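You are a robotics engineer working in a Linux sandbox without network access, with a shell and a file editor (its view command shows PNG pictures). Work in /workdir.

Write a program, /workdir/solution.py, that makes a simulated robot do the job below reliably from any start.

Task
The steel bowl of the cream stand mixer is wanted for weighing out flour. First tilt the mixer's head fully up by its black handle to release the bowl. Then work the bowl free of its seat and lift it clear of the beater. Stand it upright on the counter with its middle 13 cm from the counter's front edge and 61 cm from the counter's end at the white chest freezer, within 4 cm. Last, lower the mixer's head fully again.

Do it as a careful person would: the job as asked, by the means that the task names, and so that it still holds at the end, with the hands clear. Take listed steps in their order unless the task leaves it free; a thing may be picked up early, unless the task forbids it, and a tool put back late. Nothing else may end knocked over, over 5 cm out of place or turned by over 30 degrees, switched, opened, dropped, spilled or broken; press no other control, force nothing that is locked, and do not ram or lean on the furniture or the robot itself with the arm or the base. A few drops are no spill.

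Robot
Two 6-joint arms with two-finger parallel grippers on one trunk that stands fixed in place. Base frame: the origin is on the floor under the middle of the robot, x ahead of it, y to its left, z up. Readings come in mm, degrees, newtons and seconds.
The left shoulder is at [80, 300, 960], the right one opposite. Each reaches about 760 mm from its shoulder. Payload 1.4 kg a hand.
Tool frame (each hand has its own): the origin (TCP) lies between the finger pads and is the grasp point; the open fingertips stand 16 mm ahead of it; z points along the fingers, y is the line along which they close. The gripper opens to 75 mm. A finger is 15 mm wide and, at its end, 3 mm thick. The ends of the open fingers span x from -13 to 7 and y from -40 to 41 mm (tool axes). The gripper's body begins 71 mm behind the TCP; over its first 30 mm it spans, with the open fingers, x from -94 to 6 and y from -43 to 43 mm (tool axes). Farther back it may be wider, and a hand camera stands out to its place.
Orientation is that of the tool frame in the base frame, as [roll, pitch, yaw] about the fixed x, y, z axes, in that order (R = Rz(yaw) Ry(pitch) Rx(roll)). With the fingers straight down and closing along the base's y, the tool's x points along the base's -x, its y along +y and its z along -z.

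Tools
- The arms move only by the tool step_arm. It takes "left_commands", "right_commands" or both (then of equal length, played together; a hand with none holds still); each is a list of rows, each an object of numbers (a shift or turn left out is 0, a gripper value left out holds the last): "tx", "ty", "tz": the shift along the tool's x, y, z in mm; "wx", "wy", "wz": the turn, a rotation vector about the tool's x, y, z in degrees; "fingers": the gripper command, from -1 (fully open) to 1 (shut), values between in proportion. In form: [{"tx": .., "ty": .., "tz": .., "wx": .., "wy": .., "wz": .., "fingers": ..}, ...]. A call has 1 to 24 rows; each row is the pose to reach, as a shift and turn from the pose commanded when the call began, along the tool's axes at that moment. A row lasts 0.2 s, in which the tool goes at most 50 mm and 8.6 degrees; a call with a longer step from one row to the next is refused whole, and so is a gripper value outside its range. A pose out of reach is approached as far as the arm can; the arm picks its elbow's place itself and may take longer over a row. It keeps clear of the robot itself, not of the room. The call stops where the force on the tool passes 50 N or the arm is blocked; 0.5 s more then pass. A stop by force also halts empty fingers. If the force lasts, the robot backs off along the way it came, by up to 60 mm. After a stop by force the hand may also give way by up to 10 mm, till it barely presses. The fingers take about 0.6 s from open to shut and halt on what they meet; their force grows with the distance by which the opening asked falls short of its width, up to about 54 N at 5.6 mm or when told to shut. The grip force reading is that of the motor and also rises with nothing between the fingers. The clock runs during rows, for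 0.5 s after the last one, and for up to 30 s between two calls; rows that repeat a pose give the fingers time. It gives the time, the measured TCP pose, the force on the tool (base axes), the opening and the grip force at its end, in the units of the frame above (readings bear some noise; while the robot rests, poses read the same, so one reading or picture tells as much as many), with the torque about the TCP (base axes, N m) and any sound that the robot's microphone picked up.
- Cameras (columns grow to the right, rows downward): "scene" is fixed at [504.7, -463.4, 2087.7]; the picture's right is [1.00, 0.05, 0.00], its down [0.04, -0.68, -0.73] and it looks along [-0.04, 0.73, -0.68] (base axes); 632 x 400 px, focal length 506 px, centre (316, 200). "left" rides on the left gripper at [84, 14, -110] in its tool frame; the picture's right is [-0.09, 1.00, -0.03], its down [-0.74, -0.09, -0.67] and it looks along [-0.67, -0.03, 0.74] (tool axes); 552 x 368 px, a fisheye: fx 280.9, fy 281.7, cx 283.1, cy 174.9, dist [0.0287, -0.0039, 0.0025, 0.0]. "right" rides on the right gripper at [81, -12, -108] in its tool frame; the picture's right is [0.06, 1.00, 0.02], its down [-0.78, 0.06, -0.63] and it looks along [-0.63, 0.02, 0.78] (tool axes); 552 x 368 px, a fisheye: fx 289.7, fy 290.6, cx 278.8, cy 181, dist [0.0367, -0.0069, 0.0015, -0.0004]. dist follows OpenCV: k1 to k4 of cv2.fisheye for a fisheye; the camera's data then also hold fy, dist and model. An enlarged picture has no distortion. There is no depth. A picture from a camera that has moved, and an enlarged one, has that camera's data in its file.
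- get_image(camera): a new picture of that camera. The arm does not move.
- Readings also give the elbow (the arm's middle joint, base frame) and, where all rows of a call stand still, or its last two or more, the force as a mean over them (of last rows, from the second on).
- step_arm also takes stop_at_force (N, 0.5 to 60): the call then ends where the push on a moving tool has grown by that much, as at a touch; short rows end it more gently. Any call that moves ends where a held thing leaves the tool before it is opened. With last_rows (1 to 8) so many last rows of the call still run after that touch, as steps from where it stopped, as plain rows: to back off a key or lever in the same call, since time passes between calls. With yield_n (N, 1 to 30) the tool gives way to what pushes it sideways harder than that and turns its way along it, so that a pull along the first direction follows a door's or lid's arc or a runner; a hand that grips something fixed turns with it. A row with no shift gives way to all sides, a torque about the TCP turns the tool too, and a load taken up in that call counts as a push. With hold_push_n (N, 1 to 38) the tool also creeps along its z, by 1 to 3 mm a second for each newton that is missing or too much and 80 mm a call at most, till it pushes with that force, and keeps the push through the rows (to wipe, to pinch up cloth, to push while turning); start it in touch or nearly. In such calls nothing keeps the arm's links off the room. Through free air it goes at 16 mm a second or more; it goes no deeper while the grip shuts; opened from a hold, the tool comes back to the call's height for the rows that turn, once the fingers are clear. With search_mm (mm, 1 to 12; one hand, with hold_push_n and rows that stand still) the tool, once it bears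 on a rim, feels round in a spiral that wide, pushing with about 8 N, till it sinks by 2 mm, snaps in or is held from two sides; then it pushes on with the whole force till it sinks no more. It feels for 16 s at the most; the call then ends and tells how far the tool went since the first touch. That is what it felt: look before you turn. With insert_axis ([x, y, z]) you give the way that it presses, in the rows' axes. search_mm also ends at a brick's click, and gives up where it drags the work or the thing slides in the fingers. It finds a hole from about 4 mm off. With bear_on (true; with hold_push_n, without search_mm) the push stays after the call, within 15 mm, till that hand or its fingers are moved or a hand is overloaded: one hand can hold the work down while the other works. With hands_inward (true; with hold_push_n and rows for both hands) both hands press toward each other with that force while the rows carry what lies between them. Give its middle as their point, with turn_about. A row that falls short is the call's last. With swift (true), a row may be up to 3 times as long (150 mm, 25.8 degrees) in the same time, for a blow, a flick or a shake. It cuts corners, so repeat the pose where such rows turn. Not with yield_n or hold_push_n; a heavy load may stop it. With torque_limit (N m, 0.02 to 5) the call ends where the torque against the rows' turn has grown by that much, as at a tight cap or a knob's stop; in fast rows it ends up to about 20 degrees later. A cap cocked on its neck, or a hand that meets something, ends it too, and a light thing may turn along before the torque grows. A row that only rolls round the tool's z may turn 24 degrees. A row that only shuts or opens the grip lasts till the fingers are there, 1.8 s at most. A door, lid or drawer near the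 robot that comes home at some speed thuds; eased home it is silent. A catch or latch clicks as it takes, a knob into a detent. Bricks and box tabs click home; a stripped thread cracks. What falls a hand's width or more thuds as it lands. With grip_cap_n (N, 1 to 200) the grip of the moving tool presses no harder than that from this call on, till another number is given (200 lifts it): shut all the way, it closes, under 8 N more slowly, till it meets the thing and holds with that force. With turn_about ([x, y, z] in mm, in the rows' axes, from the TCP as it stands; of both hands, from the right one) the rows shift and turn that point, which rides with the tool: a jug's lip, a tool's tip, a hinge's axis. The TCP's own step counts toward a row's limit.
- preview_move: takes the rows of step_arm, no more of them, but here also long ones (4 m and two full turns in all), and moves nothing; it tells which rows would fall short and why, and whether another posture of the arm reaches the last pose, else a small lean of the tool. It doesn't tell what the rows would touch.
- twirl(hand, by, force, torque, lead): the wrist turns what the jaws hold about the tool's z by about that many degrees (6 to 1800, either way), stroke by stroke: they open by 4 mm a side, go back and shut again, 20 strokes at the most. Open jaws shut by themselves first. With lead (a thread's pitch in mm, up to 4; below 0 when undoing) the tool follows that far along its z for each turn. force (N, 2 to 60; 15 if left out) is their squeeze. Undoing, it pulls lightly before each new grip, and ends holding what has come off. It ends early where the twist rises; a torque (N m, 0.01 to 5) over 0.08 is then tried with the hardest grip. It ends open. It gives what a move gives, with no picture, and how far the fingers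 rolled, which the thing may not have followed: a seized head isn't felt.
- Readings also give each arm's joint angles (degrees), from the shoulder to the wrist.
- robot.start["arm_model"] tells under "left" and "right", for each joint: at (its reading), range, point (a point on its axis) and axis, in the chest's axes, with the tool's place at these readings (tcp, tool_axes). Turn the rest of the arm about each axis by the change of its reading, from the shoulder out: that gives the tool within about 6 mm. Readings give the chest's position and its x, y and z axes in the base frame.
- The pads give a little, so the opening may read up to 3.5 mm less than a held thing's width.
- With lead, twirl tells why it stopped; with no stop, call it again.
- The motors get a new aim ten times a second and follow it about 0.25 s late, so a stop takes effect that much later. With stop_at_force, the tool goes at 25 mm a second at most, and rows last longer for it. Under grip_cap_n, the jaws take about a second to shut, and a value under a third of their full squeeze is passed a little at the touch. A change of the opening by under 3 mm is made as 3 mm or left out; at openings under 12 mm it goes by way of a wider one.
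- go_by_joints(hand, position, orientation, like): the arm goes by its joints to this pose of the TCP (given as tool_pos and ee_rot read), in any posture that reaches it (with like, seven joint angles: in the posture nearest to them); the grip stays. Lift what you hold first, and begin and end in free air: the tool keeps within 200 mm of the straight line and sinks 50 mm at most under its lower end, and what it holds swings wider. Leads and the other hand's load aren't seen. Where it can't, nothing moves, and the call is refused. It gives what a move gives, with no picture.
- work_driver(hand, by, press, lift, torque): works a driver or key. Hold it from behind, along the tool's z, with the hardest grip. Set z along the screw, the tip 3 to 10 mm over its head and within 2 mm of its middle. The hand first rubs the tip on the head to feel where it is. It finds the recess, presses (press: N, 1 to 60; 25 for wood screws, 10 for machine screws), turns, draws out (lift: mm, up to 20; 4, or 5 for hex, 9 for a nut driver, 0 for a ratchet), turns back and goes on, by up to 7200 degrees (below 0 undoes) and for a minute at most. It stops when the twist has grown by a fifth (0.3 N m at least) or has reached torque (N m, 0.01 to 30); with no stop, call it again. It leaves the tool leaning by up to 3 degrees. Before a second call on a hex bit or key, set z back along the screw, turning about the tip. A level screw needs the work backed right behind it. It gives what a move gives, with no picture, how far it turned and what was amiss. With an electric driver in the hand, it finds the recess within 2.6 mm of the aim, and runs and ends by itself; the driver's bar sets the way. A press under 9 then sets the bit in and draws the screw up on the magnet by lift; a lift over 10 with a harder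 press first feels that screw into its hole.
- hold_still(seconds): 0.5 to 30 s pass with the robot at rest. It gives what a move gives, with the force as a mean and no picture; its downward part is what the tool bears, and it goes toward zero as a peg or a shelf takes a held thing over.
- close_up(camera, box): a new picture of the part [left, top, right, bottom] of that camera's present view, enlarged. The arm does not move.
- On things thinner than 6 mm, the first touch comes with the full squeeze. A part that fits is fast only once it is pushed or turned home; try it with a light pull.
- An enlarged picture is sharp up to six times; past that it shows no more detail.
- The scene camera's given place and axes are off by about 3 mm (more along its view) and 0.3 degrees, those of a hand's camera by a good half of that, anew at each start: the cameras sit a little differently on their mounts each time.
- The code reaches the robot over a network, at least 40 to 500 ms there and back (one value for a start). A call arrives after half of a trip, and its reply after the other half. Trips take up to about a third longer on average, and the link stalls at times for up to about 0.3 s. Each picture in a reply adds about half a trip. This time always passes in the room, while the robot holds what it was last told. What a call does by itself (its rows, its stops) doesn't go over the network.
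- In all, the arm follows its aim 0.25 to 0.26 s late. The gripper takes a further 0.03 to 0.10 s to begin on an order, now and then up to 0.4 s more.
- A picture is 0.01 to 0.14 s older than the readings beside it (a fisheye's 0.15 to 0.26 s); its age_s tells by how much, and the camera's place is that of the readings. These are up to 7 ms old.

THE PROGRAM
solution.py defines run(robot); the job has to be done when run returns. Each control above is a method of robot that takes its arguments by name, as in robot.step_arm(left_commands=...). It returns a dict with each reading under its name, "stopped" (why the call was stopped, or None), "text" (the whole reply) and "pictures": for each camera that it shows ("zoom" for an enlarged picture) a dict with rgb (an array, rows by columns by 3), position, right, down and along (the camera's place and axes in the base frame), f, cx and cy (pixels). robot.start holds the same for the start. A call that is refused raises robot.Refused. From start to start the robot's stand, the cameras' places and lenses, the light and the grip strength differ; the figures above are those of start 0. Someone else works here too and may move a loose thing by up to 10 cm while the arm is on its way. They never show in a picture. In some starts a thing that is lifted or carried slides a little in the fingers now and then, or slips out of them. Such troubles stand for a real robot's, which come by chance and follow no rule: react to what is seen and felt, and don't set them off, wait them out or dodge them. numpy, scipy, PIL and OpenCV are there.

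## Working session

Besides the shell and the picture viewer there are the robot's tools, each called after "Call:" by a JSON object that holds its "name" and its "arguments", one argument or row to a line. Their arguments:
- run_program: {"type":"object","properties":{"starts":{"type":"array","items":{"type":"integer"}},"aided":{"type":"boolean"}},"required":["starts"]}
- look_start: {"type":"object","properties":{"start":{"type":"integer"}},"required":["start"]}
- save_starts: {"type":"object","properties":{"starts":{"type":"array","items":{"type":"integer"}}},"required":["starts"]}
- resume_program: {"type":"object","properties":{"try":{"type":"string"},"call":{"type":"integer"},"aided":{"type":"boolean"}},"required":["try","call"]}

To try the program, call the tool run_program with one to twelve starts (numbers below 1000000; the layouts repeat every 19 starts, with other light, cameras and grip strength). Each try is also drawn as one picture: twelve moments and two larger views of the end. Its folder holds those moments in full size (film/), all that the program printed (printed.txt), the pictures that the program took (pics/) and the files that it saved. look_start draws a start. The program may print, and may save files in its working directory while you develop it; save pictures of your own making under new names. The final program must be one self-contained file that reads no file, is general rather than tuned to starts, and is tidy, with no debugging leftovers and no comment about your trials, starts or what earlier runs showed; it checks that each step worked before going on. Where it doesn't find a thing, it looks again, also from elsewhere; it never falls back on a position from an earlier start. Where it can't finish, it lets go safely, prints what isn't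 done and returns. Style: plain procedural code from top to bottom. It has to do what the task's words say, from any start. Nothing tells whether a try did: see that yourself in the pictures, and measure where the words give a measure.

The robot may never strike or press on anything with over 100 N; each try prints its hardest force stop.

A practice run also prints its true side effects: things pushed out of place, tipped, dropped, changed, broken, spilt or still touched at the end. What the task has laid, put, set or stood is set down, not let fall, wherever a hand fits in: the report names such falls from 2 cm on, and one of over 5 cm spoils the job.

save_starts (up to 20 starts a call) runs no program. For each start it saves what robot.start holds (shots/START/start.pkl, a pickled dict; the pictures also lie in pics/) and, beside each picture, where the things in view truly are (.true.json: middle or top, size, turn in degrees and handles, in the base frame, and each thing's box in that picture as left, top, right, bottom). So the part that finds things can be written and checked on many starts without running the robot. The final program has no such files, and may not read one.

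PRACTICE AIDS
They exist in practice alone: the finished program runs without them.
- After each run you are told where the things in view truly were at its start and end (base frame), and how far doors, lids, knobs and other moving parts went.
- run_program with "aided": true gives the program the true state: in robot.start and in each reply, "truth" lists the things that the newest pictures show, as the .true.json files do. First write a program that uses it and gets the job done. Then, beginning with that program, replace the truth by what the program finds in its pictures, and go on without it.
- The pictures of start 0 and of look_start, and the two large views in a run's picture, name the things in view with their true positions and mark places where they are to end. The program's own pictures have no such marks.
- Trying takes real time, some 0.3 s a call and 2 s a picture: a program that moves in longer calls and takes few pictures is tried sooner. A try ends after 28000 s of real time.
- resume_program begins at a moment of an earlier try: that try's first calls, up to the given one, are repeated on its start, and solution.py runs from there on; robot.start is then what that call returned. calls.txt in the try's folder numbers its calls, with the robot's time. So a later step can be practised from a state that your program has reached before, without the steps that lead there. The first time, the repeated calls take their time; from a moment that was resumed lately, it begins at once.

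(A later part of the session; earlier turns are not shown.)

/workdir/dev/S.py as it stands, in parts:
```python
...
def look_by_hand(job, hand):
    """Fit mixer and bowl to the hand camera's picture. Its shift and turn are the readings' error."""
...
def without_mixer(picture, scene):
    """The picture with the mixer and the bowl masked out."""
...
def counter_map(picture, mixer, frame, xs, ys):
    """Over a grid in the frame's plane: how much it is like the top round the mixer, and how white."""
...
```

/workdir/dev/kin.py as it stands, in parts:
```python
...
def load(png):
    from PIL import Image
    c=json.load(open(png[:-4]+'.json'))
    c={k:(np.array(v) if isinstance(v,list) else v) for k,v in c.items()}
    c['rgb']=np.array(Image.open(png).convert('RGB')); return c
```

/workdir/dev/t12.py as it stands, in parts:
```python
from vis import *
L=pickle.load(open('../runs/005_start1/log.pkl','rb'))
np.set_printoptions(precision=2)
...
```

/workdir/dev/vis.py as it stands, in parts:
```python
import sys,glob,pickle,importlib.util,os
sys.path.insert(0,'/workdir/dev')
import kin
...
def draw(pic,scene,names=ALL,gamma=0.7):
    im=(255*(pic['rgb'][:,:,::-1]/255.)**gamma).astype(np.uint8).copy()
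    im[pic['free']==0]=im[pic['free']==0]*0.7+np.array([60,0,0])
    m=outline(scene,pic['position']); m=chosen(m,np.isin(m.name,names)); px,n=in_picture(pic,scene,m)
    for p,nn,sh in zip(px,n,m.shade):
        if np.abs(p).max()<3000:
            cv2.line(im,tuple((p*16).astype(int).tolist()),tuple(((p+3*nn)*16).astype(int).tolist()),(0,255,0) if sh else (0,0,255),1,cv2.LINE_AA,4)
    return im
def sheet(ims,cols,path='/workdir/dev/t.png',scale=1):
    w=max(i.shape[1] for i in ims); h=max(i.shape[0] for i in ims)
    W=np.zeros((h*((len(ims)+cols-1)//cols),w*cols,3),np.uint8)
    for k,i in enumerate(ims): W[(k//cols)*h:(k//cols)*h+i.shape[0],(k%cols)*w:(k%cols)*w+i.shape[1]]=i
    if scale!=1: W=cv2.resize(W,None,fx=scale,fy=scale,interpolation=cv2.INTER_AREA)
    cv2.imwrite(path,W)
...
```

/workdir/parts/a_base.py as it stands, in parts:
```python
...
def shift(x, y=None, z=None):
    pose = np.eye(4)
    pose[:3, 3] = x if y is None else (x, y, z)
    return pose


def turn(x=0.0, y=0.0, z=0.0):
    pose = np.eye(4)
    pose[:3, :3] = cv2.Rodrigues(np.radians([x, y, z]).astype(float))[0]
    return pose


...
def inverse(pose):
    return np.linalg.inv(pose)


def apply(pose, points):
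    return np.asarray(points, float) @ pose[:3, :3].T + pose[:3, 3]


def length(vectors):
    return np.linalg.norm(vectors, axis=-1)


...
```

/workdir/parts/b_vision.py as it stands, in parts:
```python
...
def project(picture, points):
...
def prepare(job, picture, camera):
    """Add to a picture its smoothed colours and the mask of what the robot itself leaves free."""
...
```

Call:
{"name": "run_program", "arguments": {
  "starts": [1,4],
  "aided": true
}}

```text
start 1: the program ran to its end; ended at 195 s after 89 calls; force stops 0; side effects: none; picture: runs/009_start1/film.png
truly, at the start (base frame, mm): stand mixer head middle [641.0, 176.0, 1165.0], turned to -0.0 degrees (shut 0.0, open 50.0); mixer bowl middle [514.0, 154.0, 995.0], turned -93.0 degrees; first twine drawer middle [536.0, -310.0, 719.0], slid to 0.0 (shut 0.0, open 407.0); sponge middle [604.0, -309.0, 896.0]; flour drawer middle [537.0, 206.0, 743.0], slid to 0.0 (shut 0.0, open 407.0); stand mixer beater middle [560.0, 175.0, 1011.0], turned to 0.0 degrees (shut 0.0, open 180.0); second twine drawer middle [536.0, -310.0, 537.0], slid to 0.0 (shut 0.0, open 407.0); stand mixer middle [630.0, 175.0, 991.0], turned -90.0 degrees
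truly, at the end (base frame, mm): stand mixer head middle [641.0, 176.0, 1165.0], turned to 0.0 degrees (shut 0.0, open 50.0); mixer bowl middle [440.0, -143.0, 955.0], turned -130.0 degrees; sponge middle [604.0, -309.0, 896.0]; stand mixer beater middle [560.0, 175.0, 1011.0], turned to 0.0 degrees (shut 0.0, open 180.0)
truly, parts that move: stand mixer head turns from 0 (shut) to 50 (open) degrees: -0 at the start, -0 to 50 on the way, 0 at the end; first twine drawer slides from 0 (shut) to 407 (open) mm: 0 at the start, 0 to 0 on the way, 0 at the end; flour drawer slides from 0 (shut) to 407 (open) mm: 0 at the start, 0 to 0 on the way, 0 at the end; stand mixer beater turns from 0 (shut) to 180 (open) degrees: 0 at the start, 0 to 0 on the way, 0 at the end; second twine drawer slides from 0 (shut) to 407 (open) mm: 0 at the start, 0 to 0 on the way, 0 at the end; stand mixer speed dial turns from 0 (shut) to 120 (open) degrees: 0 at the start, 0 to 0 on the way, 0 at the end; blender speed dial turns from 0 (shut) to 120 (open) degrees: 0 at the start, 0 to 0 on the way, 0 at the end; blender drive turns from 0 (shut) to 180 (open) degrees: -0 at the start, -0 to -0 on the way, -0 at the end

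start 4: the program ran to its end; ended at 212 s after 94 calls; force stops 0; side effects: none; picture: runs/009_start4/film.png
truly, at the start (base frame, mm): stand mixer head middle [610.0, 562.0, 1174.0], turned to -0.0 degrees (shut 0.0, open 50.0); mixer bowl middle [548.0, 453.0, 1004.0], turned -43.0 degrees; pantry counter top [806.0, 76.0, 889.0], turned -42.0 degrees; flour drawer middle [478.0, 462.0, 753.0], slid to 58.5 (shut 0.0, open 407.0); stand mixer beater middle [556.0, 501.0, 1020.0], turned to 0.0 degrees (shut 0.0, open 180.0); stand mixer middle [603.0, 554.0, 1001.0], turned -42.0 degrees
truly, at the end (base frame, mm): stand mixer head middle [610.0, 562.0, 1174.0], turned to -0.0 degrees (shut 0.0, open 50.0); mixer bowl middle [714.0, 206.0, 964.0], turned -67.0 degrees; pantry counter top [806.0, 76.0, 889.0], turned -42.0 degrees; stand mixer beater middle [556.0, 501.0, 1020.0], turned to 0.0 degrees (shut 0.0, open 180.0); flour drawer middle [478.0, 462.0, 753.0], slid to 58.5 (shut 0.0, open 407.0)
truly, parts that move: stand mixer head turns from 0 (shut) to 50 (open) degrees: -0 at the start, -0 to 50 on the way, -0 at the end; flour drawer slides from 0 (shut) to 407 (open) mm: 58.5 at the start, 58.5 to 58.5 on the way, 58.5 at the end; stand mixer beater turns from 0 (shut) to 180 (open) degrees: 0 at the start, 0 to 0 on the way, 0 at the end; blender speed dial turns from 0 (shut) to 120 (open) degrees: 0 at the start, 0 to 0 on the way, 0 at the end; stand mixer speed dial turns from 0 (shut) to 120 (open) degrees: 0 at the start, 0 to 0 on the way, 0 at the end; blender drive turns from 0 (shut) to 180 (open) degrees: -0 at the start, -0 to -0 on the way, -0 at the end; first twine drawer slides from 0 (shut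) to 407 (open) mm: 0 at the start, 0 to 0 on the way, 0 at the end
```

```bash
cd /workdir; wc -l parts/*; cat runs/009_start1/notes.txt | cut -c1-200
```

```text
  316 parts/a_base.py
  264 parts/b_vision.py
  107 parts/c_find.py
  110 parts/d_counter.py
  101 parts/f_head.py
  195 parts/g_bowl.py
   24 parts/h_run.py
    4 parts/w_note.py
   19 parts/x_bowl.py
   34 parts/x_common.py
   48 parts/x_explore.py
   49 parts/x_log.py
    5 parts/x_shots.py
 1276 total
4 find 1.89 0.29 || head -0.0 bowl [514, 154, 995] 0
4 front 597 [-315 -0.00] || head -0.0 bowl [514, 154, 995] 0
4 end 145 -309 || head -0.0 bowl [514, 154, 995] 0
4 goal [449 -125 878] [301 -185 0.00] || head -0.0 bowl [514, 154, 995] 0
4 plan left 0.00 0.00 [0.00 -10.0] || head -0.0 bowl [514, 154, 995] 0
9 above 2.02 1.33 0.20 || head -0.0 bowl [514, 154, 995] 0
10 hand [0.59 -2.99 3.5 -1.05 0.28 -0.52 -0.16 -0.92 -2.72 0.12] [0.62 0.48 0.64 0.00 1.00 0.98 0.97] || head -0.0 bowl [514, 154, 995] 0
14 hand [0.48 -1.69 3.3 -0.90 -0.02 0.10 0.01 -0.43 -1.19 -0.14] [0.67 0.36 0.28 0.08 1.00 1.00 0.48] || head -0.0 bowl [514, 154, 995] 0
16 shut 10.8 || head 0.0 bowl [514, 154, 995] 0
17 swing 2.06 4.9 0.00 1.85 -13.0 || head 1.8 bowl [514, 154, 995] 0
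19 swing 22.2 6.1 0.00 1.86 -9.4 || head 21.8 bowl [514, 154, 995] 0
20 swing 34.7 7.2 0.00 1.15 -12.2 || head 34.2 bowl [514, 154, 995] 0
21 swing 41.5 8.6 0.00 0.64 -12.3 || head 41.0 bowl [514, 154, 995] 0
22 swing 45.3 9.7 0.00 0.41 -10.4 || head 44.8 bowl [514, 154, 995] 0
23 swing 47.7 9.5 0.00 0.31 -3.8 || head 47.2 bowl [514, 154, 995] 0
24 swing 48.9 9.4 0.00 0.25 -9.2 || head 48.4 bowl [514, 154, 995] 0
25 swing 49.7 8.8 0.00 0.22 -8.2 || head 49.2 bowl [514, 154, 995] 0
26 swing 50.4 8.6 0.00 0.21 -10.5 || head 49.9 bowl [514, 154, 995] 0
27 swing 50.5 10.7 2.09 0.21 -16.2 || head 50.0 bowl [514, 154, 995] 0
28 swing 50.6 13.4 4.8 0.21 -19.8 || head 50.0 bowl [514, 154, 995] 0
29 swing 50.7 16.1 7.5 0.22 -20.9 || head 50.0 bowl [514, 154, 995] 0
33 above 1.94 1.31 49.9 || head 49.9 bowl [514, 154, 995] 0
34 bowl 1.24 [-0.32 -1.13 -0.07 0.39 0.30] || head 49.9 bowl [514, 154, 995] 0
34 ear 0.57 0.51 -7.1 || head 49.9 bowl [514, 154, 995] 0
34 carry left [50.0 -50.0 1.00 -30.0 12.2] || head 49.9 bowl [514, 154, 995] 0
38 hand [-0.49 -2.81 1.62 -1.68 -0.30 -0.47 0.09 -0.63 -1.70 -0.35] [0.98 0.85 0.04 0.52 0.00 1.00 0.32] || head 49.9 bowl [514, 154, 995] 0
43 shut 5.1 || head 49.9 bowl [518, 145, 995] 2
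46 bear [-0.91 0.54 -3.1 0.22 0.57 -0.04] [-0.11 -0.67 -0.40 -0.82 -0.27 0.16] 5.1 None || head 49.9 bowl [518, 146, 1010] 1
47 hold 1.23 [5.0 -7.5 0.04 0.30 -2.72] || head 49.9 bowl [518, 146, 1010] 1
49 bear [0.52 -1.43 1.58 -0.22 -0.08 -0.04] [0.16 0.50 -0.61 -0.60 0.18 0.13] 5.1 None || head 49.9 bowl [431, 7, 1015] 1
50 hold 1.27 [2.59 -0.29 -0.50 1.32 0.41] || head 49.9 bowl [431, 7, 1015] 1
52 bear [1.04 -0.09 0.21 -0.02 -0.12 0.12] [0.25 1.12 -1.23 0.17 -0.16 -0.14] 5.1 None || head 49.9 bowl [439, -138, 970] 0
53 hold 1.24 [0.11 -0.12 0.24 -0.07 -0.89] || head 49.9 bowl [439, -138, 970] 0
54 bear [0.71 -1.46 0.16 -0.15 -0.31 -0.26] [0.25 1.12 -1.23 0.17 -0.16 -0.14] 5.1 None || head 49.9 bowl [437, -139, 970] 0
55 bear [5.6 -7.4 3.5 -0.52 -0.93 -0.51] [0.25 1.12 -1.23 0.17 -0.16 -0.14] 5.1 None || head 49.9 bowl [441, -144, 955] 1
56 down [3.2 -4.3 -1.35 -0.20 -0.55 -0.37] || head 49.9 bowl [440, -143, 955] 1
59 bowl 1.16 [3.0 -5.6 0.02 0.12 -0.66] || head 49.9 bowl [440, -143, 955] 0
59 ear 0.44 0.00 -128 || head 49.9 bowl [440, -143, 955] 0
59 miss 7.1 || head 49.9 bowl [440, -143, 955] 0
59 plan left 0.00 0.00 [0.00 -10.0] || head 49.9 bowl [440, -143, 955] 0
63 above 2.20 3.3 49.8 || head 49.9 bowl [440, -143, 955] 0
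64 hand [1.80 0.09 2.79 -1.54 -0.14 0.57 -0.07 -0.54 -0.47 0.11] [0.63 0.85 0.00 0.89 1.00 0.14 0.12] || head 49.9 bowl [440, -143, 955] 0
67 hand [1.82 0.54 2.69 -1.27 0.11 0.59 -0.08 -0.31 -0.76 0.15] [0.78 0.85 0.00 0.48 0.93 0.12 0.16] || head 49.9 bowl [440, -143, 955] 0
69 shut 10.8 || head 50.0 bowl [440, -143, 955] 0
70 swing 49.3 4.6 0.00 0.21 -13.3 || head 49.8 bowl [440, -143, 955] 0
71 swing 48.1 10.3 0.00 0.20 -12.1 || head 48.6 bowl [440, -143, 955] 0
72 swing 45.9 12.3 0.00 0.21 -9.2 || head 46.5 bowl [440, -143, 955] 0
73 swing 42.9 12.7 0.00 0.26 -6.9 || head 43.5 bowl [440, -143, 955] 0
74 swing 38.5 12.4 0.00 0.35 -7.0 || head 39.2 bowl [440, -143, 955] 0
75 swing 32.6 11.8 0.00 0.47 -9.1 || head 33.3 bowl [440, -143, 955] 0
76 swing 24.2 11.5 0.00 0.68 -5.5 || head 24.9 bowl [440, -143, 955] 0
77 swing 11.3 10.7 0.00 1.02 -2.36 || head 12.0 bowl [440, -143, 955] 0
78 swing 2.36 8.6 0.00 1.53 -1.97 || head 3.5 bowl [440, -143, 955] 0
79 swing -0.63 9.9 1.33 1.79 -10.1 || head -0.0 bowl [440, -143, 955] 0
80 swing -0.96 12.7 4.2 1.81 -14.9 || head -0.0 bowl [440, -143, 955] 0
81 swing -1.82 15.2 6.7 1.79 -18.0 || head -0.0 bowl [440, -143, 955] 0
86 above 2.03 2.48 -0.04 || head 0.0 bowl [440, -143, 955] 0
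```

View /workdir/runs/009_start4/film.png

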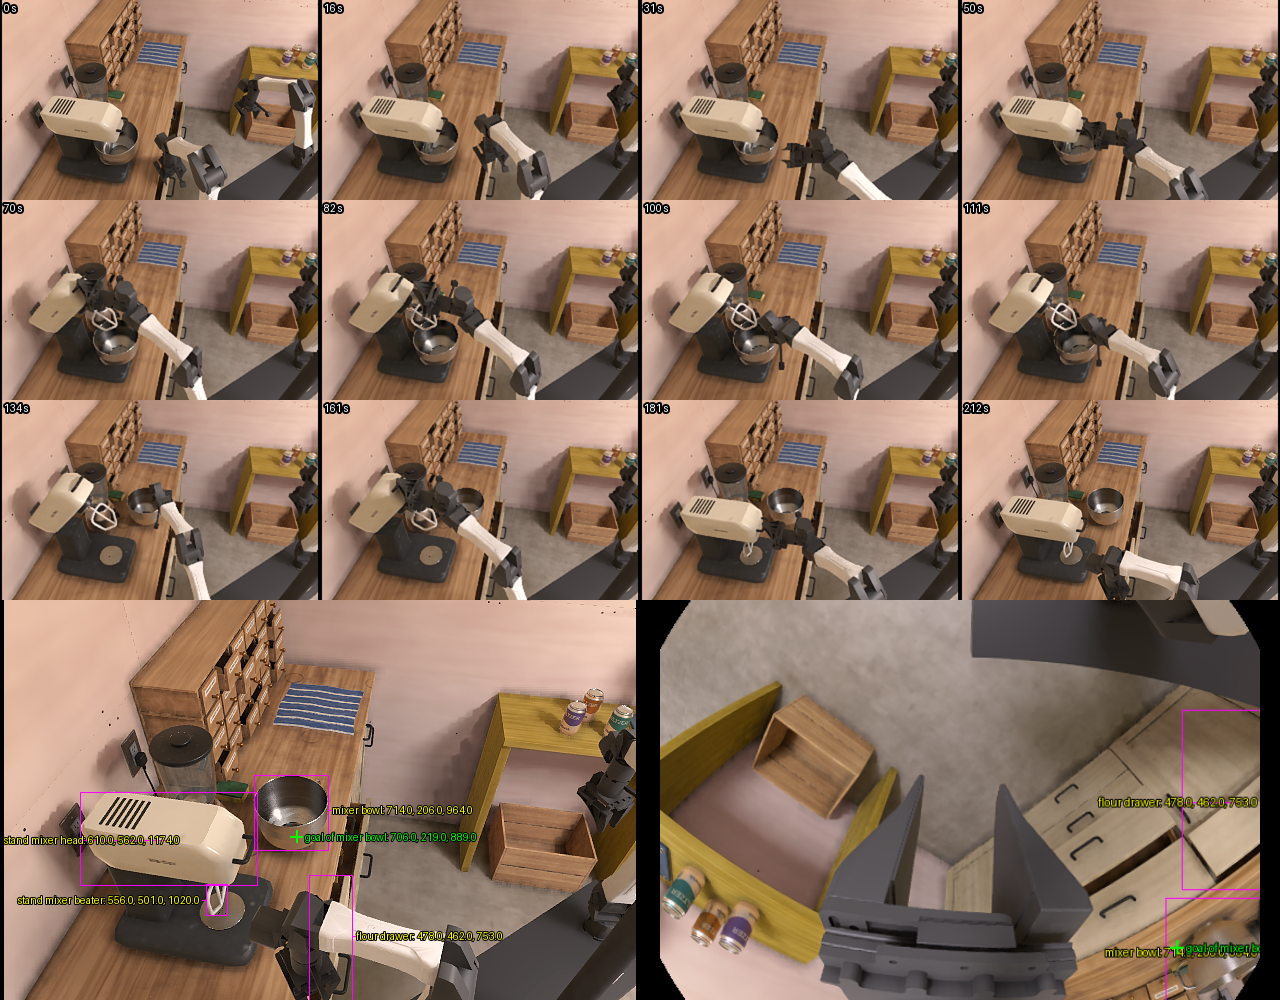

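```bash
cd /workdir && mkdir -p dev/ck && cp -r parts dev/ck/v1; cat runs/009_start4/notes.txt | grep -v swing | cut -c1-170; ls runs/009_start4 runs/009_start1
```

```text
4 find 2.34 0.39 || head -0.0 bowl [548, 453, 1004] 0
4 front 388 [-316 0.80] || head -0.0 bowl [548, 453, 1004] 0
4 end 0.00 None || head -0.0 bowl [548, 453, 1004] 0
11 hand [3.7 -0.95 0.24 -2.52 -1.84 3.3 -0.00 0.75 -0.72 -0.51] [0.72 0.00 0.68 0.97 0.00 0.90 0.71] || head -0.0 bowl [548, 453, 1004] 0
11 front 95.9 [-322 4.0] || head -0.0 bowl [548, 453, 1004] 0
11 end 403 -315 || head -0.0 bowl [548, 453, 1004] 0
11 goal [702 224 888] [298 -182 0.00] || head -0.0 bowl [548, 453, 1004] 0
11 plan left 0.00 0.00 [0.00 -14.0] || head -0.0 bowl [548, 453, 1004] 0
14 above 2.38 0.22 0.41 || head -0.0 bowl [548, 453, 1004] 0
15 hand [1.72 -1.79 5.6 -3.4 -3.2 0.72 -0.34 -1.71 -1.28 0.62] [0.51 0.52 0.84 0.00 1.00 0.98 0.93] || head -0.0 bowl [548, 453, 1004] 0
20 hand [0.74 -0.54 5.3 -3.2 -3.2 0.99 -0.05 -1.57 0.22 0.19] [0.81 0.44 0.48 0.08 1.00 1.05 0.80] || head -0.0 bowl [548, 453, 1004] 0
23 shut 10.9 || head 0.1 bowl [548, 453, 1004] 0
38 above 2.26 3.1 50.4 || head 50.0 bowl [548, 453, 1004] 0
39 bowl 1.22 [0.25 -0.64 -1.33 0.19 0.38] || head 50.0 bowl [548, 453, 1004] 0
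39 ear 0.58 0.56 64.3 || head 50.0 bowl [548, 453, 1004] 0
39 carry left [35.0 -70.0 1.00 -20.0 15.1] || head 50.0 bowl [548, 453, 1004] 0
43 hand [0.34 -4.7 2.08 -3.3 1.14 1.57 -0.00 -2.61 -2.94 0.56] [0.96 0.79 0.00 0.24 0.56 0.98 0.12] || head 50.0 bowl [548, 453, 1004] 0
51 shut 6.2 || head 50.0 bowl [551, 449, 1004] 1
53 bear [-3.6 -1.46 -1.72 -0.09 0.67 -0.02] [-0.04 0.68 -0.90 -0.49 -0.25 0.01] 6.2 None || head 50.0 bowl [551, 448, 1018] 1
54 hold 1.18 [3.3 -3.0 4.7 0.63 -0.37] || head 50.0 bowl [551, 448, 1018] 1
55 bear [-1.31 -0.47 0.18 -0.13 0.32 -0.22] [-0.04 0.68 -0.90 -0.49 -0.25 0.01] 6.2 None || head 50.0 bowl [592, 297, 1016] 1
56 hold 1.17 [0.54 0.18 -1.96 -0.12 0.45] || head 50.0 bowl [592, 297, 1016] 1
58 bear [-0.14 -0.08 0.23 0.09 0.19 -0.17] [0.15 1.13 -1.10 -0.17 -0.38 -0.69] 6.2 None || head 50.0 bowl [710, 208, 976] 1
59 hold 1.25 [0.19 0.54 -1.50 0.11 -0.49] || head 50.0 bowl [710, 208, 976] 1
60 bear [1.15 0.79 0.13 0.21 -0.18 -0.15] [0.15 1.13 -1.10 -0.17 -0.38 -0.69] 6.2 None || head 50.0 bowl [710, 208, 977] 1
61 bear [6.0 -0.59 6.6 0.11 -0.97 -0.31] [0.15 1.13 -1.10 -0.17 -0.38 -0.69] 6.2 None || head 50.0 bowl [714, 207, 965] 2
62 down [1.46 0.27 0.65 0.12 -0.01 0.01] || head 50.0 bowl [712, 207, 965] 1
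65 bowl 1.23 [8.0 -3.0 0.21 0.61 0.06] || head 50.0 bowl [714, 206, 964] 0
65 ear 0.57 0.00 87.9 || head 50.0 bowl [714, 206, 964] 0
65 miss 8.0 || head 50.0 bowl [714, 206, 964] 0
65 plan left 0.00 0.00 [0.00 -14.0] || head 50.0 bowl [714, 206, 964] 0
69 above 2.31 3.8 50.3 || head 50.0 bowl [714, 206, 964] 0
70 hand [-1.32 -2.42 4.2 -2.88 -4.4 0.72 0.01 0.00 0.00 0.00] [0.70 0.80 0.00 0.86 1.00 0.00 0.00] || head 50.0 bowl [714, 206, 964] 0
73 hand [-1.35 -4.4 4.9 -2.90 -4.0 -0.05 -0.10 0.00 0.00 0.00] [0.49 0.85 0.00 0.44 0.96 0.00 0.00] || head 50.0 bowl [714, 206, 964] 0
75 shut 10.9 || head 50.0 bowl [714, 206, 964] 0
91 above 2.48 0.86 0.25 || head -0.0 bowl [714, 206, 964] 0
runs/009_start1:
calls.txt
film
film.png
log.pkl
n010_hand.jpg
n014_hand.jpg
n034_bowl.jpg
n038_hand.jpg
n047_hold.jpg
n050_hold.jpg
n053_hold.jpg
n059_bowl.jpg
n064_hand.jpg
n067_hand.jpg
notes.txt
pics
printed.txt
solution.py

runs/009_start4:
calls.txt
film
film.png
log.pkl
n011_hand.jpg
n015_hand.jpg
n020_hand.jpg
n039_bowl.jpg
n043_hand.jpg
n054_hold.jpg
n056_hold.jpg
n059_hold.jpg
n065_bowl.jpg
n070_hand.jpg
n073_hand.jpg
notes.txt
pics
printed.txt
solution.py
```

```bash
cd /workdir && cat > dev/rs.py <<'EOF'
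"""summary of aided runs: python dev/rs.py 010"""
import sys; sys.path.insert(0,'/workdir/dev')
from vis import *
import re
for d in sorted(glob.glob(f'/workdir/runs/{sys.argv[1]}_start*'),key=lambda d:int(d.split('start')[1])):
    L=pickle.load(open(d+'/log.pkl','rb')); N=[l.split(' || ')[0].strip().split(' ',2) for l in open(d+'/notes.txt')]
    g=lambda tag:[n[2] for n in N if n[1]==tag]
    nums=lambda s:[float(x) for x in re.findall(r'-?[\d.]+|inf',s)]
    T={}; Ms=[]; Bs=[]
    for name,k,r,j in L:
        T.update({t['name']:t for t in r.get('truth') or []})
        if 'stand mixer' in T and 'mixer bowl' in T: Ms.append(T['stand mixer']); Bs.append(T['mixer bowl'])
    out=d.split('start')[1]
    if Ms:
        M=shift(Ms[0]['centre'])@turn(z=Ms[0]['yaw']); B=inverse(M)@shift(Bs[-1]['centre'])@turn(z=Bs[-1]['yaw'])
        out+=f" true miss {length(B[:2,3]-(300,-180)):.0f}/{length(apply(B,(-18.5,0,0))[:2]-(300,-180)):.0f} mixmove {max(length(np.subtract(m['centre'],Ms[0]['centre'])) for m in Ms):.0f} btilt {max(b['tilt'] for b in Bs)}"
    sw=np.array([nums(x) for x in g('swing')]).reshape(-1,5)
    out+=f" goal {[nums(x)[3:5] for x in g('goal')]} q {min([nums(x)[0] for x in g('above')+g('find')],default=0)} finds {len(g('find'))} plans {len(g('plan'))}/{len(g('carry'))} shut {' '.join(g('shut'))} push {sw[:,1].max(initial=0)} bq {min([nums(x)[0] for x in g('hold')+g('bowl')],default=0)} miss {' '.join(g('miss'))} {[x[:70] for x in g('!!')]}"
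    print(out)
EOF
python dev/rs.py 009
```

```text
1 true miss 21/4 mixmove 1 btilt 2 goal [[301.0, -185.0]] q 1.89 finds 1 plans 2/1 shut 10.8 5.1 10.8 push 16.1 bq 1.16 miss 7.1 []
4 true miss 16/4 mixmove 0 btilt 2 goal [[298.0, -182.0]] q 2.26 finds 1 plans 2/1 shut 10.9 6.2 10.9 push 11.3 bq 1.17 miss 8.0 []
```

Call:
{"name": "run_program", "arguments": {
  "starts": [2,7,10,13,14,18,19,26],
  "aided": true
}}

```text
start 2: the program ran to its end; ended at 171 s after 82 calls; force stops 0; side effects: none; picture: runs/010_start2/film.png
truly, at the start (base frame, mm): stand mixer head middle [669.0, 386.0, 1161.0], turned to -0.0 degrees (shut 0.0, open 50.0); mixer bowl middle [603.0, 296.0, 991.0], turned -53.0 degrees; pantry counter top [781.0, -125.0, 875.0], turned -52.0 degrees; flour drawer middle [568.0, 347.0, 739.0], slid to 0.0 (shut 0.0, open 407.0); stand mixer beater middle [606.0, 336.0, 1007.0], turned to 0.0 degrees (shut 0.0, open 180.0); stand mixer middle [661.0, 380.0, 987.0], turned -52.0 degrees
truly, at the end (base frame, mm): stand mixer head middle [669.0, 386.0, 1161.0], turned to -0.0 degrees (shut 0.0, open 50.0); mixer bowl middle [688.0, 15.0, 950.0], turned -99.0 degrees; stand mixer beater middle [606.0, 336.0, 1007.0], turned to 0.0 degrees (shut 0.0, open 180.0)
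truly, parts that move: stand mixer head turns from 0 (shut) to 50 (open) degrees: -0 at the start, -0 to 50 on the way, -0 at the end; flour drawer slides from 0 (shut) to 407 (open) mm: 0 at the start, 0 to 0 on the way, 0 at the end; stand mixer beater turns from 0 (shut) to 180 (open) degrees: 0 at the start, 0 to 0 on the way, 0 at the end; blender speed dial turns from 0 (shut) to 120 (open) degrees: 0 at the start, 0 to 0 on the way, 0 at the end; stand mixer speed dial turns from 0 (shut) to 120 (open) degrees: 0 at the start, 0 to 0 on the way, 0 at the end; blender drive turns from 0 (shut) to 180 (open) degrees: -0 at the start, -0 to -0 on the way, -0 at the end; first twine drawer slides from 0 (shut) to 407 (open) mm: 0 at the start, 0 to 0 on the way, 0 at the end

start 7: the program ran to its end; ended at 252 s after 102 calls; force stops 0; side effects: none; picture: runs/010_start7/film.png
truly, at the start (base frame, mm): stand mixer head middle [659.0, 439.0, 1175.0], turned to -0.0 degrees (shut 0.0, open 50.0); mixer bowl middle [535.0, 425.0, 1005.0], turned -95.0 degrees; pantry counter top [419.0, -26.0, 889.0], turned -91.0 degrees; stand mixer beater middle [578.0, 441.0, 1020.0], turned to 0.0 degrees (shut 0.0, open 180.0); floor cloth middle [499.0, -529.0, 890.0], its own corners [[347.0, -367.0, 890.0], [339.0, -669.0, 890.0], [642.0, -684.0, 890.0], [651.0, -382.0, 892.0]], 100% lying open; blender speed dial middle [611.0, 220.0, 974.0], turned to 0.0 degrees (shut 0.0, open 120.0); sponge middle [599.0, 44.0, 905.0]; blender middle [704.0, 218.0, 964.0], turned -91.0 degrees; flour drawer middle [556.0, 473.0, 753.0], slid to 0.0 (shut 0.0, open 407.0); blender jug middle [703.0, 193.0, 1142.0], turned -91.0 degrees; stand mixer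 middle [648.0, 439.0, 1001.0], turned -91.0 degrees; grocery drawer middle [535.0, -560.0, 753.0], slid to 0.0 (shut 0.0, open 407.0)
truly, at the end (base frame, mm): stand mixer head middle [659.0, 439.0, 1175.0], turned to -0.0 degrees (shut 0.0, open 50.0); mixer bowl middle [453.0, 112.0, 964.0], turned -108.0 degrees; pantry counter top [419.0, -26.0, 889.0], turned -91.0 degrees; floor cloth middle [499.0, -529.0, 890.0], its own corners [[347.0, -367.0, 890.0], [339.0, -669.0, 890.0], [642.0, -684.0, 890.0], [651.0, -382.0, 892.0]], 100% lying open; stand mixer beater middle [578.0, 441.0, 1020.0], turned to 0.0 degrees (shut 0.0, open 180.0); grocery drawer middle [535.0, -560.0, 753.0], slid to 0.0 (shut 0.0, open 407.0); flour drawer middle [556.0, 473.0, 753.0], slid to 0.0 (shut 0.0, open 407.0)
truly, parts that move: stand mixer head turns from 0 (shut) to 50 (open) degrees: -0 at the start, -0 to 50 on the way, -0 at the end; stand mixer beater turns from 0 (shut) to 180 (open) degrees: 0 at the start, 0 to 0 on the way, 0 at the end; blender speed dial turns from 0 (shut) to 120 (open) degrees: 0 at the start, 0 to 0 on the way, 0 at the end; flour drawer slides from 0 (shut) to 407 (open) mm: 0 at the start, 0 to 0 on the way, 0 at the end; grocery drawer slides from 0 (shut) to 407 (open) mm: 0 at the start, 0 to 0 on the way, 0 at the end; basil seed drawer slides from 0 (shut) to 139 (open) mm: 0 at the start, 0 to 0 on the way, 0 at the end; parsley seed drawer slides from 0 (shut) to 139 (open) mm: 0 at the start, 0 to 0 on the way, 0 at the end; pepper seed drawer slides from 0 (shut) to 139 (open) mm: 26.3 at the start, 26.3 to 26.3 on the way, 26.3 at the end

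start 10: the program ran to its end; ended at 183 s after 91 calls; force stops 0; side effects: none; picture: runs/010_start10/film.png
truly, at the start (base frame, mm): stand mixer head middle [633.0, -518.0, 1174.0], turned to -0.0 degrees (shut 0.0, open 50.0); mixer bowl middle [538.0, -463.0, 1004.0], turned -135.0 degrees; flour drawer middle [519.0, -371.0, 752.0], slid to 79.9 (shut 0.0, open 407.0); stand mixer beater middle [573.0, -464.0, 1020.0], turned to 0.0 degrees (shut 0.0, open 180.0); blender speed dial middle [452.0, -651.0, 973.0], turned to 0.0 degrees (shut 0.0, open 120.0); stand mixer middle [625.0, -511.0, 1000.0], turned -132.0 degrees
truly, at the end (base frame, mm): stand mixer head middle [633.0, -518.0, 1174.0], turned to -0.0 degrees (shut 0.0, open 50.0); mixer bowl middle [267.0, -613.0, 963.0], turned -132.0 degrees; pantry counter top [145.0, -709.0, 888.0], turned -132.0 degrees; blender speed dial middle [452.0, -651.0, 973.0], turned to 0.0 degrees (shut 0.0, open 120.0); stand mixer beater middle [573.0, -464.0, 1020.0], turned to 0.0 degrees (shut 0.0, open 180.0); sponge middle [286.0, -832.0, 904.0]; blender jug middle [503.0, -732.0, 1141.0], turned -132.0 degrees; blender middle [520.0, -714.0, 963.0], turned -132.0 degrees; flour drawer middle [519.0, -371.0, 752.0], slid to 79.9 (shut 0.0, open 407.0)
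truly, parts that move: stand mixer head turns from 0 (shut) to 50 (open) degrees: -0 at the start, -0 to 50 on the way, -0 at the end; flour drawer slides from 0 (shut) to 407 (open) mm: 79.9 at the start, 79.9 to 79.9 on the way, 79.9 at the end; stand mixer beater turns from 0 (shut) to 180 (open) degrees: 0 at the start, 0 to 0 on the way, 0 at the end; blender speed dial turns from 0 (shut) to 120 (open) degrees: 0 at the start, 0 to 0 on the way, 0 at the end; stand mixer speed dial turns from 0 (shut) to 120 (open) degrees: 0 at the start, 0 to 0 on the way, 0 at the end; blender drive turns from 0 (shut) to 180 (open) degrees: -0 at the start, -0 to -0 on the way, -0 at the end

start 13: the program ran to its end; ended at 70 s after 36 calls; force stops 0; side effects: none; picture: runs/010_start13/film.png
truly, at the start (base frame, mm): 
truly, at the end (base frame, mm): stand mixer head middle [478.0, 788.0, 1248.0], turned to 49.9 degrees (shut 0.0, open 50.0); mixer bowl middle [356.0, 638.0, 1002.0], turned -49.0 degrees; pantry counter top [584.0, 232.0, 887.0], turned -45.0 degrees; stand mixer beater middle [358.0, 669.0, 1211.0], turned to 0.0 degrees (shut 0.0, open 180.0); blender lid middle [608.0, 606.0, 1249.0], turned -45.0 degrees; blender jug middle [625.0, 589.0, 1139.0], turned -45.0 degrees; empty can middle [390.0, -795.0, 898.0], turned 172.0 degrees
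truly, parts that move: stand mixer head turns from 0 (shut) to 50 (open) degrees: -0 at the start, -0 to 50 on the way, 49.9 at the end; blender speed dial turns from 0 (shut) to 120 (open) degrees: 0 at the start, 0 to 0 on the way, 0 at the end; stand mixer beater turns from 0 (shut) to 180 (open) degrees: 0 at the start, 0 to 0 on the way, 0 at the end; blender drive turns from 0 (shut) to 180 (open) degrees: -0 at the start, -0 to -0 on the way, -0 at the end; flour drawer slides from 0 (shut) to 407 (open) mm: 37 at the start, 37 to 37 on the way, 37 at the end; stand mixer speed dial turns from 0 (shut) to 120 (open) degrees: 0 at the start, 0 to 0 on the way, 0 at the end; first twine drawer slides from 0 (shut) to 407 (open) mm: 73.4 at the start, 73.4 to 73.4 on the way, 73.4 at the end
Traceback (most recent call last):
  File "solution.py", line 1162, in run
    _run(Proxy(robot))
    ~~~~^^^^^^^^^^^^^^
  File "solution.py", line 1114, in run
    move_bowl(job)
    ~~~~~~~~~^^^^^
  File "solution.py", line 1086, in move_bowl
    plan = plan_carry(job)
  File "solution.py", line 961, in plan_carry
    raise RuntimeError("no grip reaches both the bowl and its place")
RuntimeError: no grip reaches both the bowl and its place

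start 14: the program ran to its end; ended at 195 s after 92 calls; force stops 0; side effects: none; picture: runs/010_start14/film.png
truly, at the start (base frame, mm): stand mixer head middle [370.0, 734.0, 1174.0], turned to -0.0 degrees (shut 0.0, open 50.0); mixer bowl middle [306.0, 645.0, 1004.0], turned -42.0 degrees; pantry counter top [533.0, 236.0, 888.0], turned -46.0 degrees; blender speed dial middle [493.0, 546.0, 973.0], turned to 0.0 degrees (shut 0.0, open 120.0); first twine drawer middle [631.0, 311.0, 728.0], slid to 0.0 (shut 0.0, open 407.0); sponge middle [701.0, 433.0, 904.0]
truly, at the end (base frame, mm): stand mixer head middle [370.0, 734.0, 1174.0], turned to -0.0 degrees (shut 0.0, open 50.0); mixer bowl middle [471.0, 350.0, 963.0], turned -58.0 degrees; pantry counter top [533.0, 236.0, 888.0], turned -46.0 degrees; stand mixer beater middle [313.0, 677.0, 1020.0], turned to 0.0 degrees (shut 0.0, open 180.0); blender speed dial middle [493.0, 546.0, 973.0], turned to 0.0 degrees (shut 0.0, open 120.0); flour drawer middle [274.0, 684.0, 752.0], slid to 0.0 (shut 0.0, open 407.0); stand mixer middle [363.0, 726.0, 1000.0], turned -46.0 degrees; blender drive middle [559.0, 610.0, 1035.0], turned to -0.0 degrees (shut 0.0, open 180.0); blender middle [559.0, 610.0, 963.0], turned -46.0 degrees; empty can middle [331.0, -789.0, 899.0], turned 172.0 degrees; blender jug middle [577.0, 593.0, 1141.0], turned -46.0 degrees; blender lid middle [559.0, 610.0, 1250.0], turned -46.0 degrees
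truly, parts that move: stand mixer head turns from 0 (shut) to 50 (open) degrees: -0 at the start, -0 to 50 on the way, -0 at the end; blender speed dial turns from 0 (shut) to 120 (open) degrees: 0 at the start, 0 to 0 on the way, 0 at the end; first twine drawer slides from 0 (shut) to 407 (open) mm: 0 at the start, 0 to 0 on the way, 0 at the end; stand mixer beater turns from 0 (shut) to 180 (open) degrees: 0 at the start, 0 to 0 on the way, 0 at the end; flour drawer slides from 0 (shut) to 407 (open) mm: 0 at the start, 0 to 0 on the way, 0 at the end; blender drive turns from 0 (shut) to 180 (open) degrees: -0 at the start, -0 to -0 on the way, -0 at the end; stand mixer speed dial turns from 0 (shut) to 120 (open) degrees: 0 at the start, 0 to 0 on the way, 0 at the end

start 18: the program ran to its end; ended at 186 s after 91 calls; force stops 0; side effects: none; picture: runs/010_start18/film.png
truly, at the start (base frame, mm): stand mixer head middle [653.0, -118.0, 1162.0], turned to -0.0 degrees (shut 0.0, open 50.0); mixer bowl middle [548.0, -131.0, 992.0], turned -93.0 degrees; pantry counter top [372.0, -560.0, 877.0], turned -96.0 degrees; sponge middle [593.0, -555.0, 893.0]; first twine drawer middle [491.0, -589.0, 716.0], slid to 0.0 (shut 0.0, open 407.0)
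truly, at the end (base frame, mm): stand mixer head middle [653.0, -118.0, 1162.0], turned to -0.0 degrees (shut 0.0, open 50.0); mixer bowl middle [431.0, -381.0, 952.0], turned -84.0 degrees; pantry counter top [372.0, -560.0, 877.0], turned -96.0 degrees; sponge middle [593.0, -555.0, 893.0]
truly, parts that move: stand mixer head turns from 0 (shut) to 50 (open) degrees: -0 at the start, -0 to 50 on the way, -0 at the end; first twine drawer slides from 0 (shut) to 407 (open) mm: 0 at the start, 0 to 0 on the way, 0 at the end; stand mixer beater turns from 0 (shut) to 180 (open) degrees: 0 at the start, 0 to 0 on the way, 0 at the end; stand mixer speed dial turns from 0 (shut) to 120 (open) degrees: 0 at the start, 0 to 0 on the way, 0 at the end; flour drawer slides from 0 (shut) to 407 (open) mm: 0 at the start, 0 to 0 on the way, 0 at the end; blender speed dial turns from 0 (shut) to 120 (open) degrees: 0 at the start, 0 to 0 on the way, 0 at the end; blender drive turns from 0 (shut) to 180 (open) degrees: -0 at the start, -0 to -0 on the way, -0 at the end

start 19: the program ran to its end; ended at 236 s after 102 calls; force stops 0; side effects: none; picture: runs/010_start19/film.png
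truly, at the start (base frame, mm): stand mixer head middle [607.0, 562.0, 1168.0], turned to -0.0 degrees (shut 0.0, open 50.0); mixer bowl middle [538.0, 478.0, 998.0], turned -50.0 degrees; pantry counter top [751.0, 58.0, 882.0], turned -48.0 degrees; flour drawer middle [509.0, 515.0, 746.0], slid to 0.0 (shut 0.0, open 407.0); stand mixer beater middle [547.0, 507.0, 1014.0], turned to 0.0 degrees (shut 0.0, open 180.0); blender speed dial middle [722.0, 369.0, 967.0], turned to 0.0 degrees (shut 0.0, open 120.0); stand mixer middle [599.0, 554.0, 994.0], turned -48.0 degrees
truly, at the end (base frame, mm): stand mixer head middle [607.0, 562.0, 1168.0], turned to -0.0 degrees (shut 0.0, open 50.0); mixer bowl middle [678.0, 181.0, 957.0], turned -83.0 degrees; pantry counter top [751.0, 58.0, 882.0], turned -48.0 degrees; stand mixer beater middle [547.0, 507.0, 1014.0], turned to 0.0 degrees (shut 0.0, open 180.0); flour drawer middle [509.0, 515.0, 746.0], slid to 0.0 (shut 0.0, open 407.0)
truly, parts that move: stand mixer head turns from 0 (shut) to 50 (open) degrees: -0 at the start, -0 to 50 on the way, -0 at the end; flour drawer slides from 0 (shut) to 407 (open) mm: 0 at the start, 0 to 0 on the way, 0 at the end; stand mixer beater turns from 0 (shut) to 180 (open) degrees: 0 at the start, 0 to 0 on the way, 0 at the end; blender speed dial turns from 0 (shut) to 120 (open) degrees: 0 at the start, 0 to 0 on the way, 0 at the end; stand mixer speed dial turns from 0 (shut) to 120 (open) degrees: 0 at the start, 0 to 0 on the way, 0 at the end; blender drive turns from 0 (shut) to 180 (open) degrees: -0 at the start, -0 to -0 on the way, -0 at the end; first twine drawer slides from 0 (shut) to 407 (open) mm: 0 at the start, 0 to 0 on the way, 0 at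 the end; tomato seed drawer slides from 0 (shut) to 139 (open) mm: 25.3 at the start, 25.3 to 25.3 on the way, 25.3 at the end

start 26: the program ran to its end; ended at 210 s after 110 calls; force stops 0; side effects: none; picture: runs/010_start26/film.png
truly, at the start (base frame, mm): stand mixer head middle [659.0, 439.0, 1175.0], turned to -0.0 degrees (shut 0.0, open 50.0); mixer bowl middle [535.0, 425.0, 1005.0], turned -95.0 degrees; pantry counter top [419.0, -26.0, 889.0], turned -91.0 degrees; stand mixer beater middle [578.0, 441.0, 1020.0], turned to 0.0 degrees (shut 0.0, open 180.0); floor cloth middle [499.0, -529.0, 890.0], its own corners [[347.0, -367.0, 890.0], [339.0, -669.0, 890.0], [642.0, -684.0, 890.0], [651.0, -382.0, 892.0]], 100% lying open; blender speed dial middle [611.0, 220.0, 974.0], turned to 0.0 degrees (shut 0.0, open 120.0); sponge middle [599.0, 44.0, 905.0]; blender middle [704.0, 218.0, 964.0], turned -91.0 degrees; flour drawer middle [556.0, 473.0, 753.0], slid to 0.0 (shut 0.0, open 407.0); blender jug middle [703.0, 193.0, 1142.0], turned -91.0 degrees; stand mixer middle [648.0, 439.0, 1001.0], turned -91.0 degrees; grocery drawer middle [535.0, -560.0, 753.0], slid to 0.0 (shut 0.0, open 407.0)
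truly, at the end (base frame, mm): stand mixer head middle [659.0, 439.0, 1175.0], turned to -0.0 degrees (shut 0.0, open 50.0); mixer bowl middle [451.0, 132.0, 964.0], turned -96.0 degrees; pantry counter top [419.0, -26.0, 889.0], turned -91.0 degrees; floor cloth middle [499.0, -529.0, 890.0], its own corners [[347.0, -367.0, 890.0], [339.0, -669.0, 890.0], [642.0, -684.0, 890.0], [651.0, -382.0, 892.0]], 100% lying open; stand mixer beater middle [578.0, 441.0, 1020.0], turned to 0.0 degrees (shut 0.0, open 180.0); flour drawer middle [556.0, 473.0, 753.0], slid to 0.0 (shut 0.0, open 407.0); grocery drawer middle [535.0, -560.0, 753.0], slid to 0.0 (shut 0.0, open 407.0)
truly, parts that move: stand mixer head turns from 0 (shut) to 50 (open) degrees: -0 at the start, -0 to 50 on the way, -0 at the end; stand mixer beater turns from 0 (shut) to 180 (open) degrees: 0 at the start, 0 to 0 on the way, 0 at the end; blender speed dial turns from 0 (shut) to 120 (open) degrees: 0 at the start, 0 to 0 on the way, 0 at the end; flour drawer slides from 0 (shut) to 407 (open) mm: 0 at the start, 0 to 0 on the way, 0 at the end; grocery drawer slides from 0 (shut) to 407 (open) mm: 0 at the start, 0 to 0 on the way, 0 at the end; blender drive turns from 0 (shut) to 180 (open) degrees: -0 at the start, -0 to -0 on the way, -0 at the end; carrot seed drawer slides from 0 (shut) to 139 (open) mm: 25.3 at the start, 25.3 to 25.3 on the way, 25.3 at the end; pepper seed drawer slides from 0 (shut) to 139 (open) mm: 26.3 at the start, 26.3 to 26.3 on the way, 26.3 at the end
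```

```bash
cd /workdir && python dev/rs.py 010; grep -E "find|front|end|goal|ear [01]|bowl [01]" runs/010_start13/notes.txt | cut -d'|' -f1; for s in 7 14 18 19 26; do echo $s $(grep -E " front| end" runs/010_start$s/notes.txt | cut -d'|' -f1); done; grep -hE " ear " runs/010_*/notes.txt | cut -d'|' -f1 | tr '\n' ';'; grep -E "carry|bear|hold|down|bowl [01]" runs/010_start19/notes.txt | cut -c1-150
```

```text
2 true miss 24/13 mixmove 0 btilt 2 goal [[294.0, -186.0]] q 2.17 finds 1 plans 2/1 shut 10.6 6.4 11.2 push 10.8 bq 1.21 miss 4.3 []
7 true miss 32/13 mixmove 0 btilt 2 goal [[321.0, -187.0]] q 2.47 finds 1 plans 2/1 shut 10.8 3.8 10.9 push 14.4 bq 1.13 miss 1.48 []
10 true miss 24/18 mixmove 0 btilt 2 goal [[294.0, -190.0]] q 2.12 finds 1 plans 2/1 shut 10.8 4.2 10.7 push 13.1 bq 1.14 miss 6.7 []
13 true miss 292/310 mixmove 0 btilt 0 goal [[295.0, -184.0]] q 2.58 finds 1 plans 1/0 shut 10.8 push 14.0 bq 1.25 miss  []
14 true miss 46/27 mixmove 9 btilt 3 goal [[329.0, -184.0]] q 2.32 finds 1 plans 2/1 shut 10.8 5.0 10.8 push 15.4 bq 1.11 miss 5.8 []
18 true miss 16/34 mixmove 0 btilt 2 goal [[277.0, -182.0]] q 2.43 finds 1 plans 2/1 shut 10.8 4.4 10.8 push 14.2 bq 1.14 miss 4.3 []
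19 true miss 32/15 mixmove 0 btilt 2 goal [[319.0, -183.0]] q 2.34 finds 1 plans 2/1 shut 10.9 3.8 10.9 push 13.7 bq 1.15 miss 2.11 []
26 true miss 16/13 mixmove 0 btilt 4 goal [[298.0, -184.0]] q 2.55 finds 1 plans 2/2 shut 10.8 4.2 3.6 10.8 push 12.1 bq 0.88 miss 31.1 0.80 []
4 find 2.85 0.33
4 front 352 [-314 0.00]
4 end 342 -315
4 goal [487 389 885] [295 -184 0.00]
36 bowl 1.25 [-0.38 -0.64 0.55 0.29 -0.10] 
36 ear 0.80 0.00 83.4 
7 4 front 356 [-317 0.00] 4 end 0.00 None 11 front 289 [-316 -0.40] 11 end 198 -289
14 4 front 393 [-314 -0.00] 4 end 0.00 None 10 front 351 [-317 0.40] 10 end 210 -281
18 4 front 476 [-313 0.40] 4 end 238 -335
19 4 front 490 [-313 -0.00] 4 end 0.00 None 10 front 334 [-319 -0.40] 10 end 221 -291
26 4 front 40.3 [-249 3.2] 4 end 251 -311 10 front 374 [-312 -0.40] 10 end 147 -291
33 ear 0.88 0.39 164 ;61 ear 0.61 0.05 35.7 ;36 ear 0.80 0.00 83.4 ;38 ear 0.72 0.60 55.2 ;64 ear 0.52 0.00 100 ;35 ear 0.46 0.08 71.0 ;60 ear 0.52 0.08 65.7 ;41 ear 0.40 0.00 107 ;73 ear 0.62 0.52 -6.4 ;30 ear 0.76 0.57 109 ;56 ear 0.52 0.10 108 ;39 ear 0.62 0.44 -22.1 ;61 ear 0.75 0.36 47.7 ;83 ear 0.56 0.14 13.4 ;43 ear 0.44 0.12 -21.7 ;70 ear 0.36 0.00 -32.1 ;41 bowl 1.17 [-0.64 -0.16 0.59 0.46 -0.09] || head 50.0 bowl [538, 478, 998] 0
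41 carry left [40.0 -40.0 1.00 -30.0 4.2] || head 50.0 bowl [538, 478, 998] 0
54 bear [-1.11 -0.48 1.99 0.10 0.11 0.00] [-0.14 0.54 -0.16 -0.44 -0.27 0.38] 3.8 None || head 50.0 bowl [541, 473, 1013] 1
55 hold 1.16 [4.3 -3.8 -2.51 -1.55 0.76] || head 50.0 bowl [541, 473, 1013] 1
57 bear [-0.10 0.03 1.62 -0.11 -0.19 -0.02] [-0.05 -0.97 0.40 -0.63 0.30 0.43] 3.8 None || head 50.0 bowl [547, 352, 1015] 1
58 hold 1.24 [0.24 1.41 0.25 0.65 -0.03] || head 50.0 bowl [547, 352, 1015] 1
60 bear [0.16 -0.16 -1.13 -0.05 0.02 -0.15] [-0.10 0.57 0.68 -1.40 -0.53 -0.51] 3.8 None || head 50.0 bowl [606, 252, 980] 1
61 hold 1.19 [1.03 2.69 0.02 -0.92 -0.04] || head 50.0 bowl [606, 252, 980] 1
63 bear [1.06 -1.50 -0.84 0.00 -0.03 -0.51] [0.16 0.86 -0.55 0.22 -0.63 -0.15] 3.8 None || head 50.0 bowl [681, 183, 971] 1
64 hold 1.21 [-1.52 -1.21 -0.19 1.49 -0.13] || head 50.0 bowl [681, 183, 971] 1
68 bear [-1.39 0.81 1.20 0.01 0.33 0.25] [-0.27 -0.75 -0.27 -0.39 0.12 0.36] 3.8 None || head 50.0 bowl [680, 181, 972] 1
69 bear [-0.56 1.17 5.4 -0.12 -0.05 0.33] [-0.27 -0.75 -0.27 -0.39 0.12 0.36] 3.8 None || head 50.0 bowl [680, 182, 958] 1
70 down [-5.3 -2.51 -1.58 -0.29 0.83 0.04] || head 50.0 bowl [678, 181, 958] 1
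73 bowl 1.15 [2.17 -1.60 0.25 0.38 0.06] || head 50.0 bowl [678, 181, 957] 0
```

```bash
cd /workdir/dev && cat >> vis.py <<'EOF'
def replay(d):
    """yield (call index, camera, job, prepared picture) for each picture of a run"""
    L=pickle.load(open(d+'/log.pkl','rb')); files=sorted(p for p in glob.glob(d+'/pics/*.png') if not os.path.basename(p).startswith('000')); out=[]; reading=None; k=0; T={}
    for i,(name,a,r,j) in enumerate(L):
        T={**T,**{t['name']:t for t in r.get('truth') or []}}
        if name in('get_image','close_up'):
            job=SimpleNamespace(reading=reading,truth=T,**j); out.append((i+1,a['camera'],job,files[k])); k+=1
        else: reading=r
    return out
def getpic(d,n):
    for i,cam,job,f in replay(d):
        if i==n: return cam,job,prepare(job,kin.load(f),cam)
EOF
cat > t17.py <<'EOF'
from vis import *
ims=[]
for s,n in ((7,11),(14,10),(19,10)):
    cam,job,pic=getpic(f'../runs/010_start{s}',n); S.take_picture=lambda *a:pic
    pic,f=look_by_hand(job,cam); print(f.change,f.share)
    p2=without_mixer(pic,f); xs=np.arange(-650,600,2.5); ys=np.arange(400,-500,-2.5)
    m=counter_map(p2,f.mixer,f.mixer,xs,ys); im=draw(pic,f)
    for p in project(pic,apply(f.mixer,[(-310,y,0) for y in range(-310,300,40)]+[(x,-310,0) for x in range(-310,300,40)])): cv2.circle(im,tuple(p.round().astype(int).tolist()),1,(255,0,255),-1)
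    ims+=[im,(np.stack([m[2],m[1]*.3,m[0]],-1)*255).astype(np.uint8)]
sheet(ims,2)
EOF
python t17.py | sed 's/np.float64//g' | cut -c1-120
```

```text
[ 8.9  1.6 -0.2 -0.9  0.8  0.3 -0.1 -0.2 -2.   0.8  0.   0.   0. ] {'head': (0.8666666666666667), 'hub': (0.68), 'foot':
[ 1.7 -2.5  4.9  0.3 -0.1  1.1  0.3 -1.4 -0.3  1.3  0.   0.   0. ] {'head': (0.4857142857142857), 'hub': (0.4), 'foot': 
[ 0.4  1.5  3.   0.7  0.4 -1.5 -0.3 -2.4 -0.5  1.3  0.   0.   0. ] {'head': (0.675), 'hub': (0.8), 'foot': (0.6), 'colum
```

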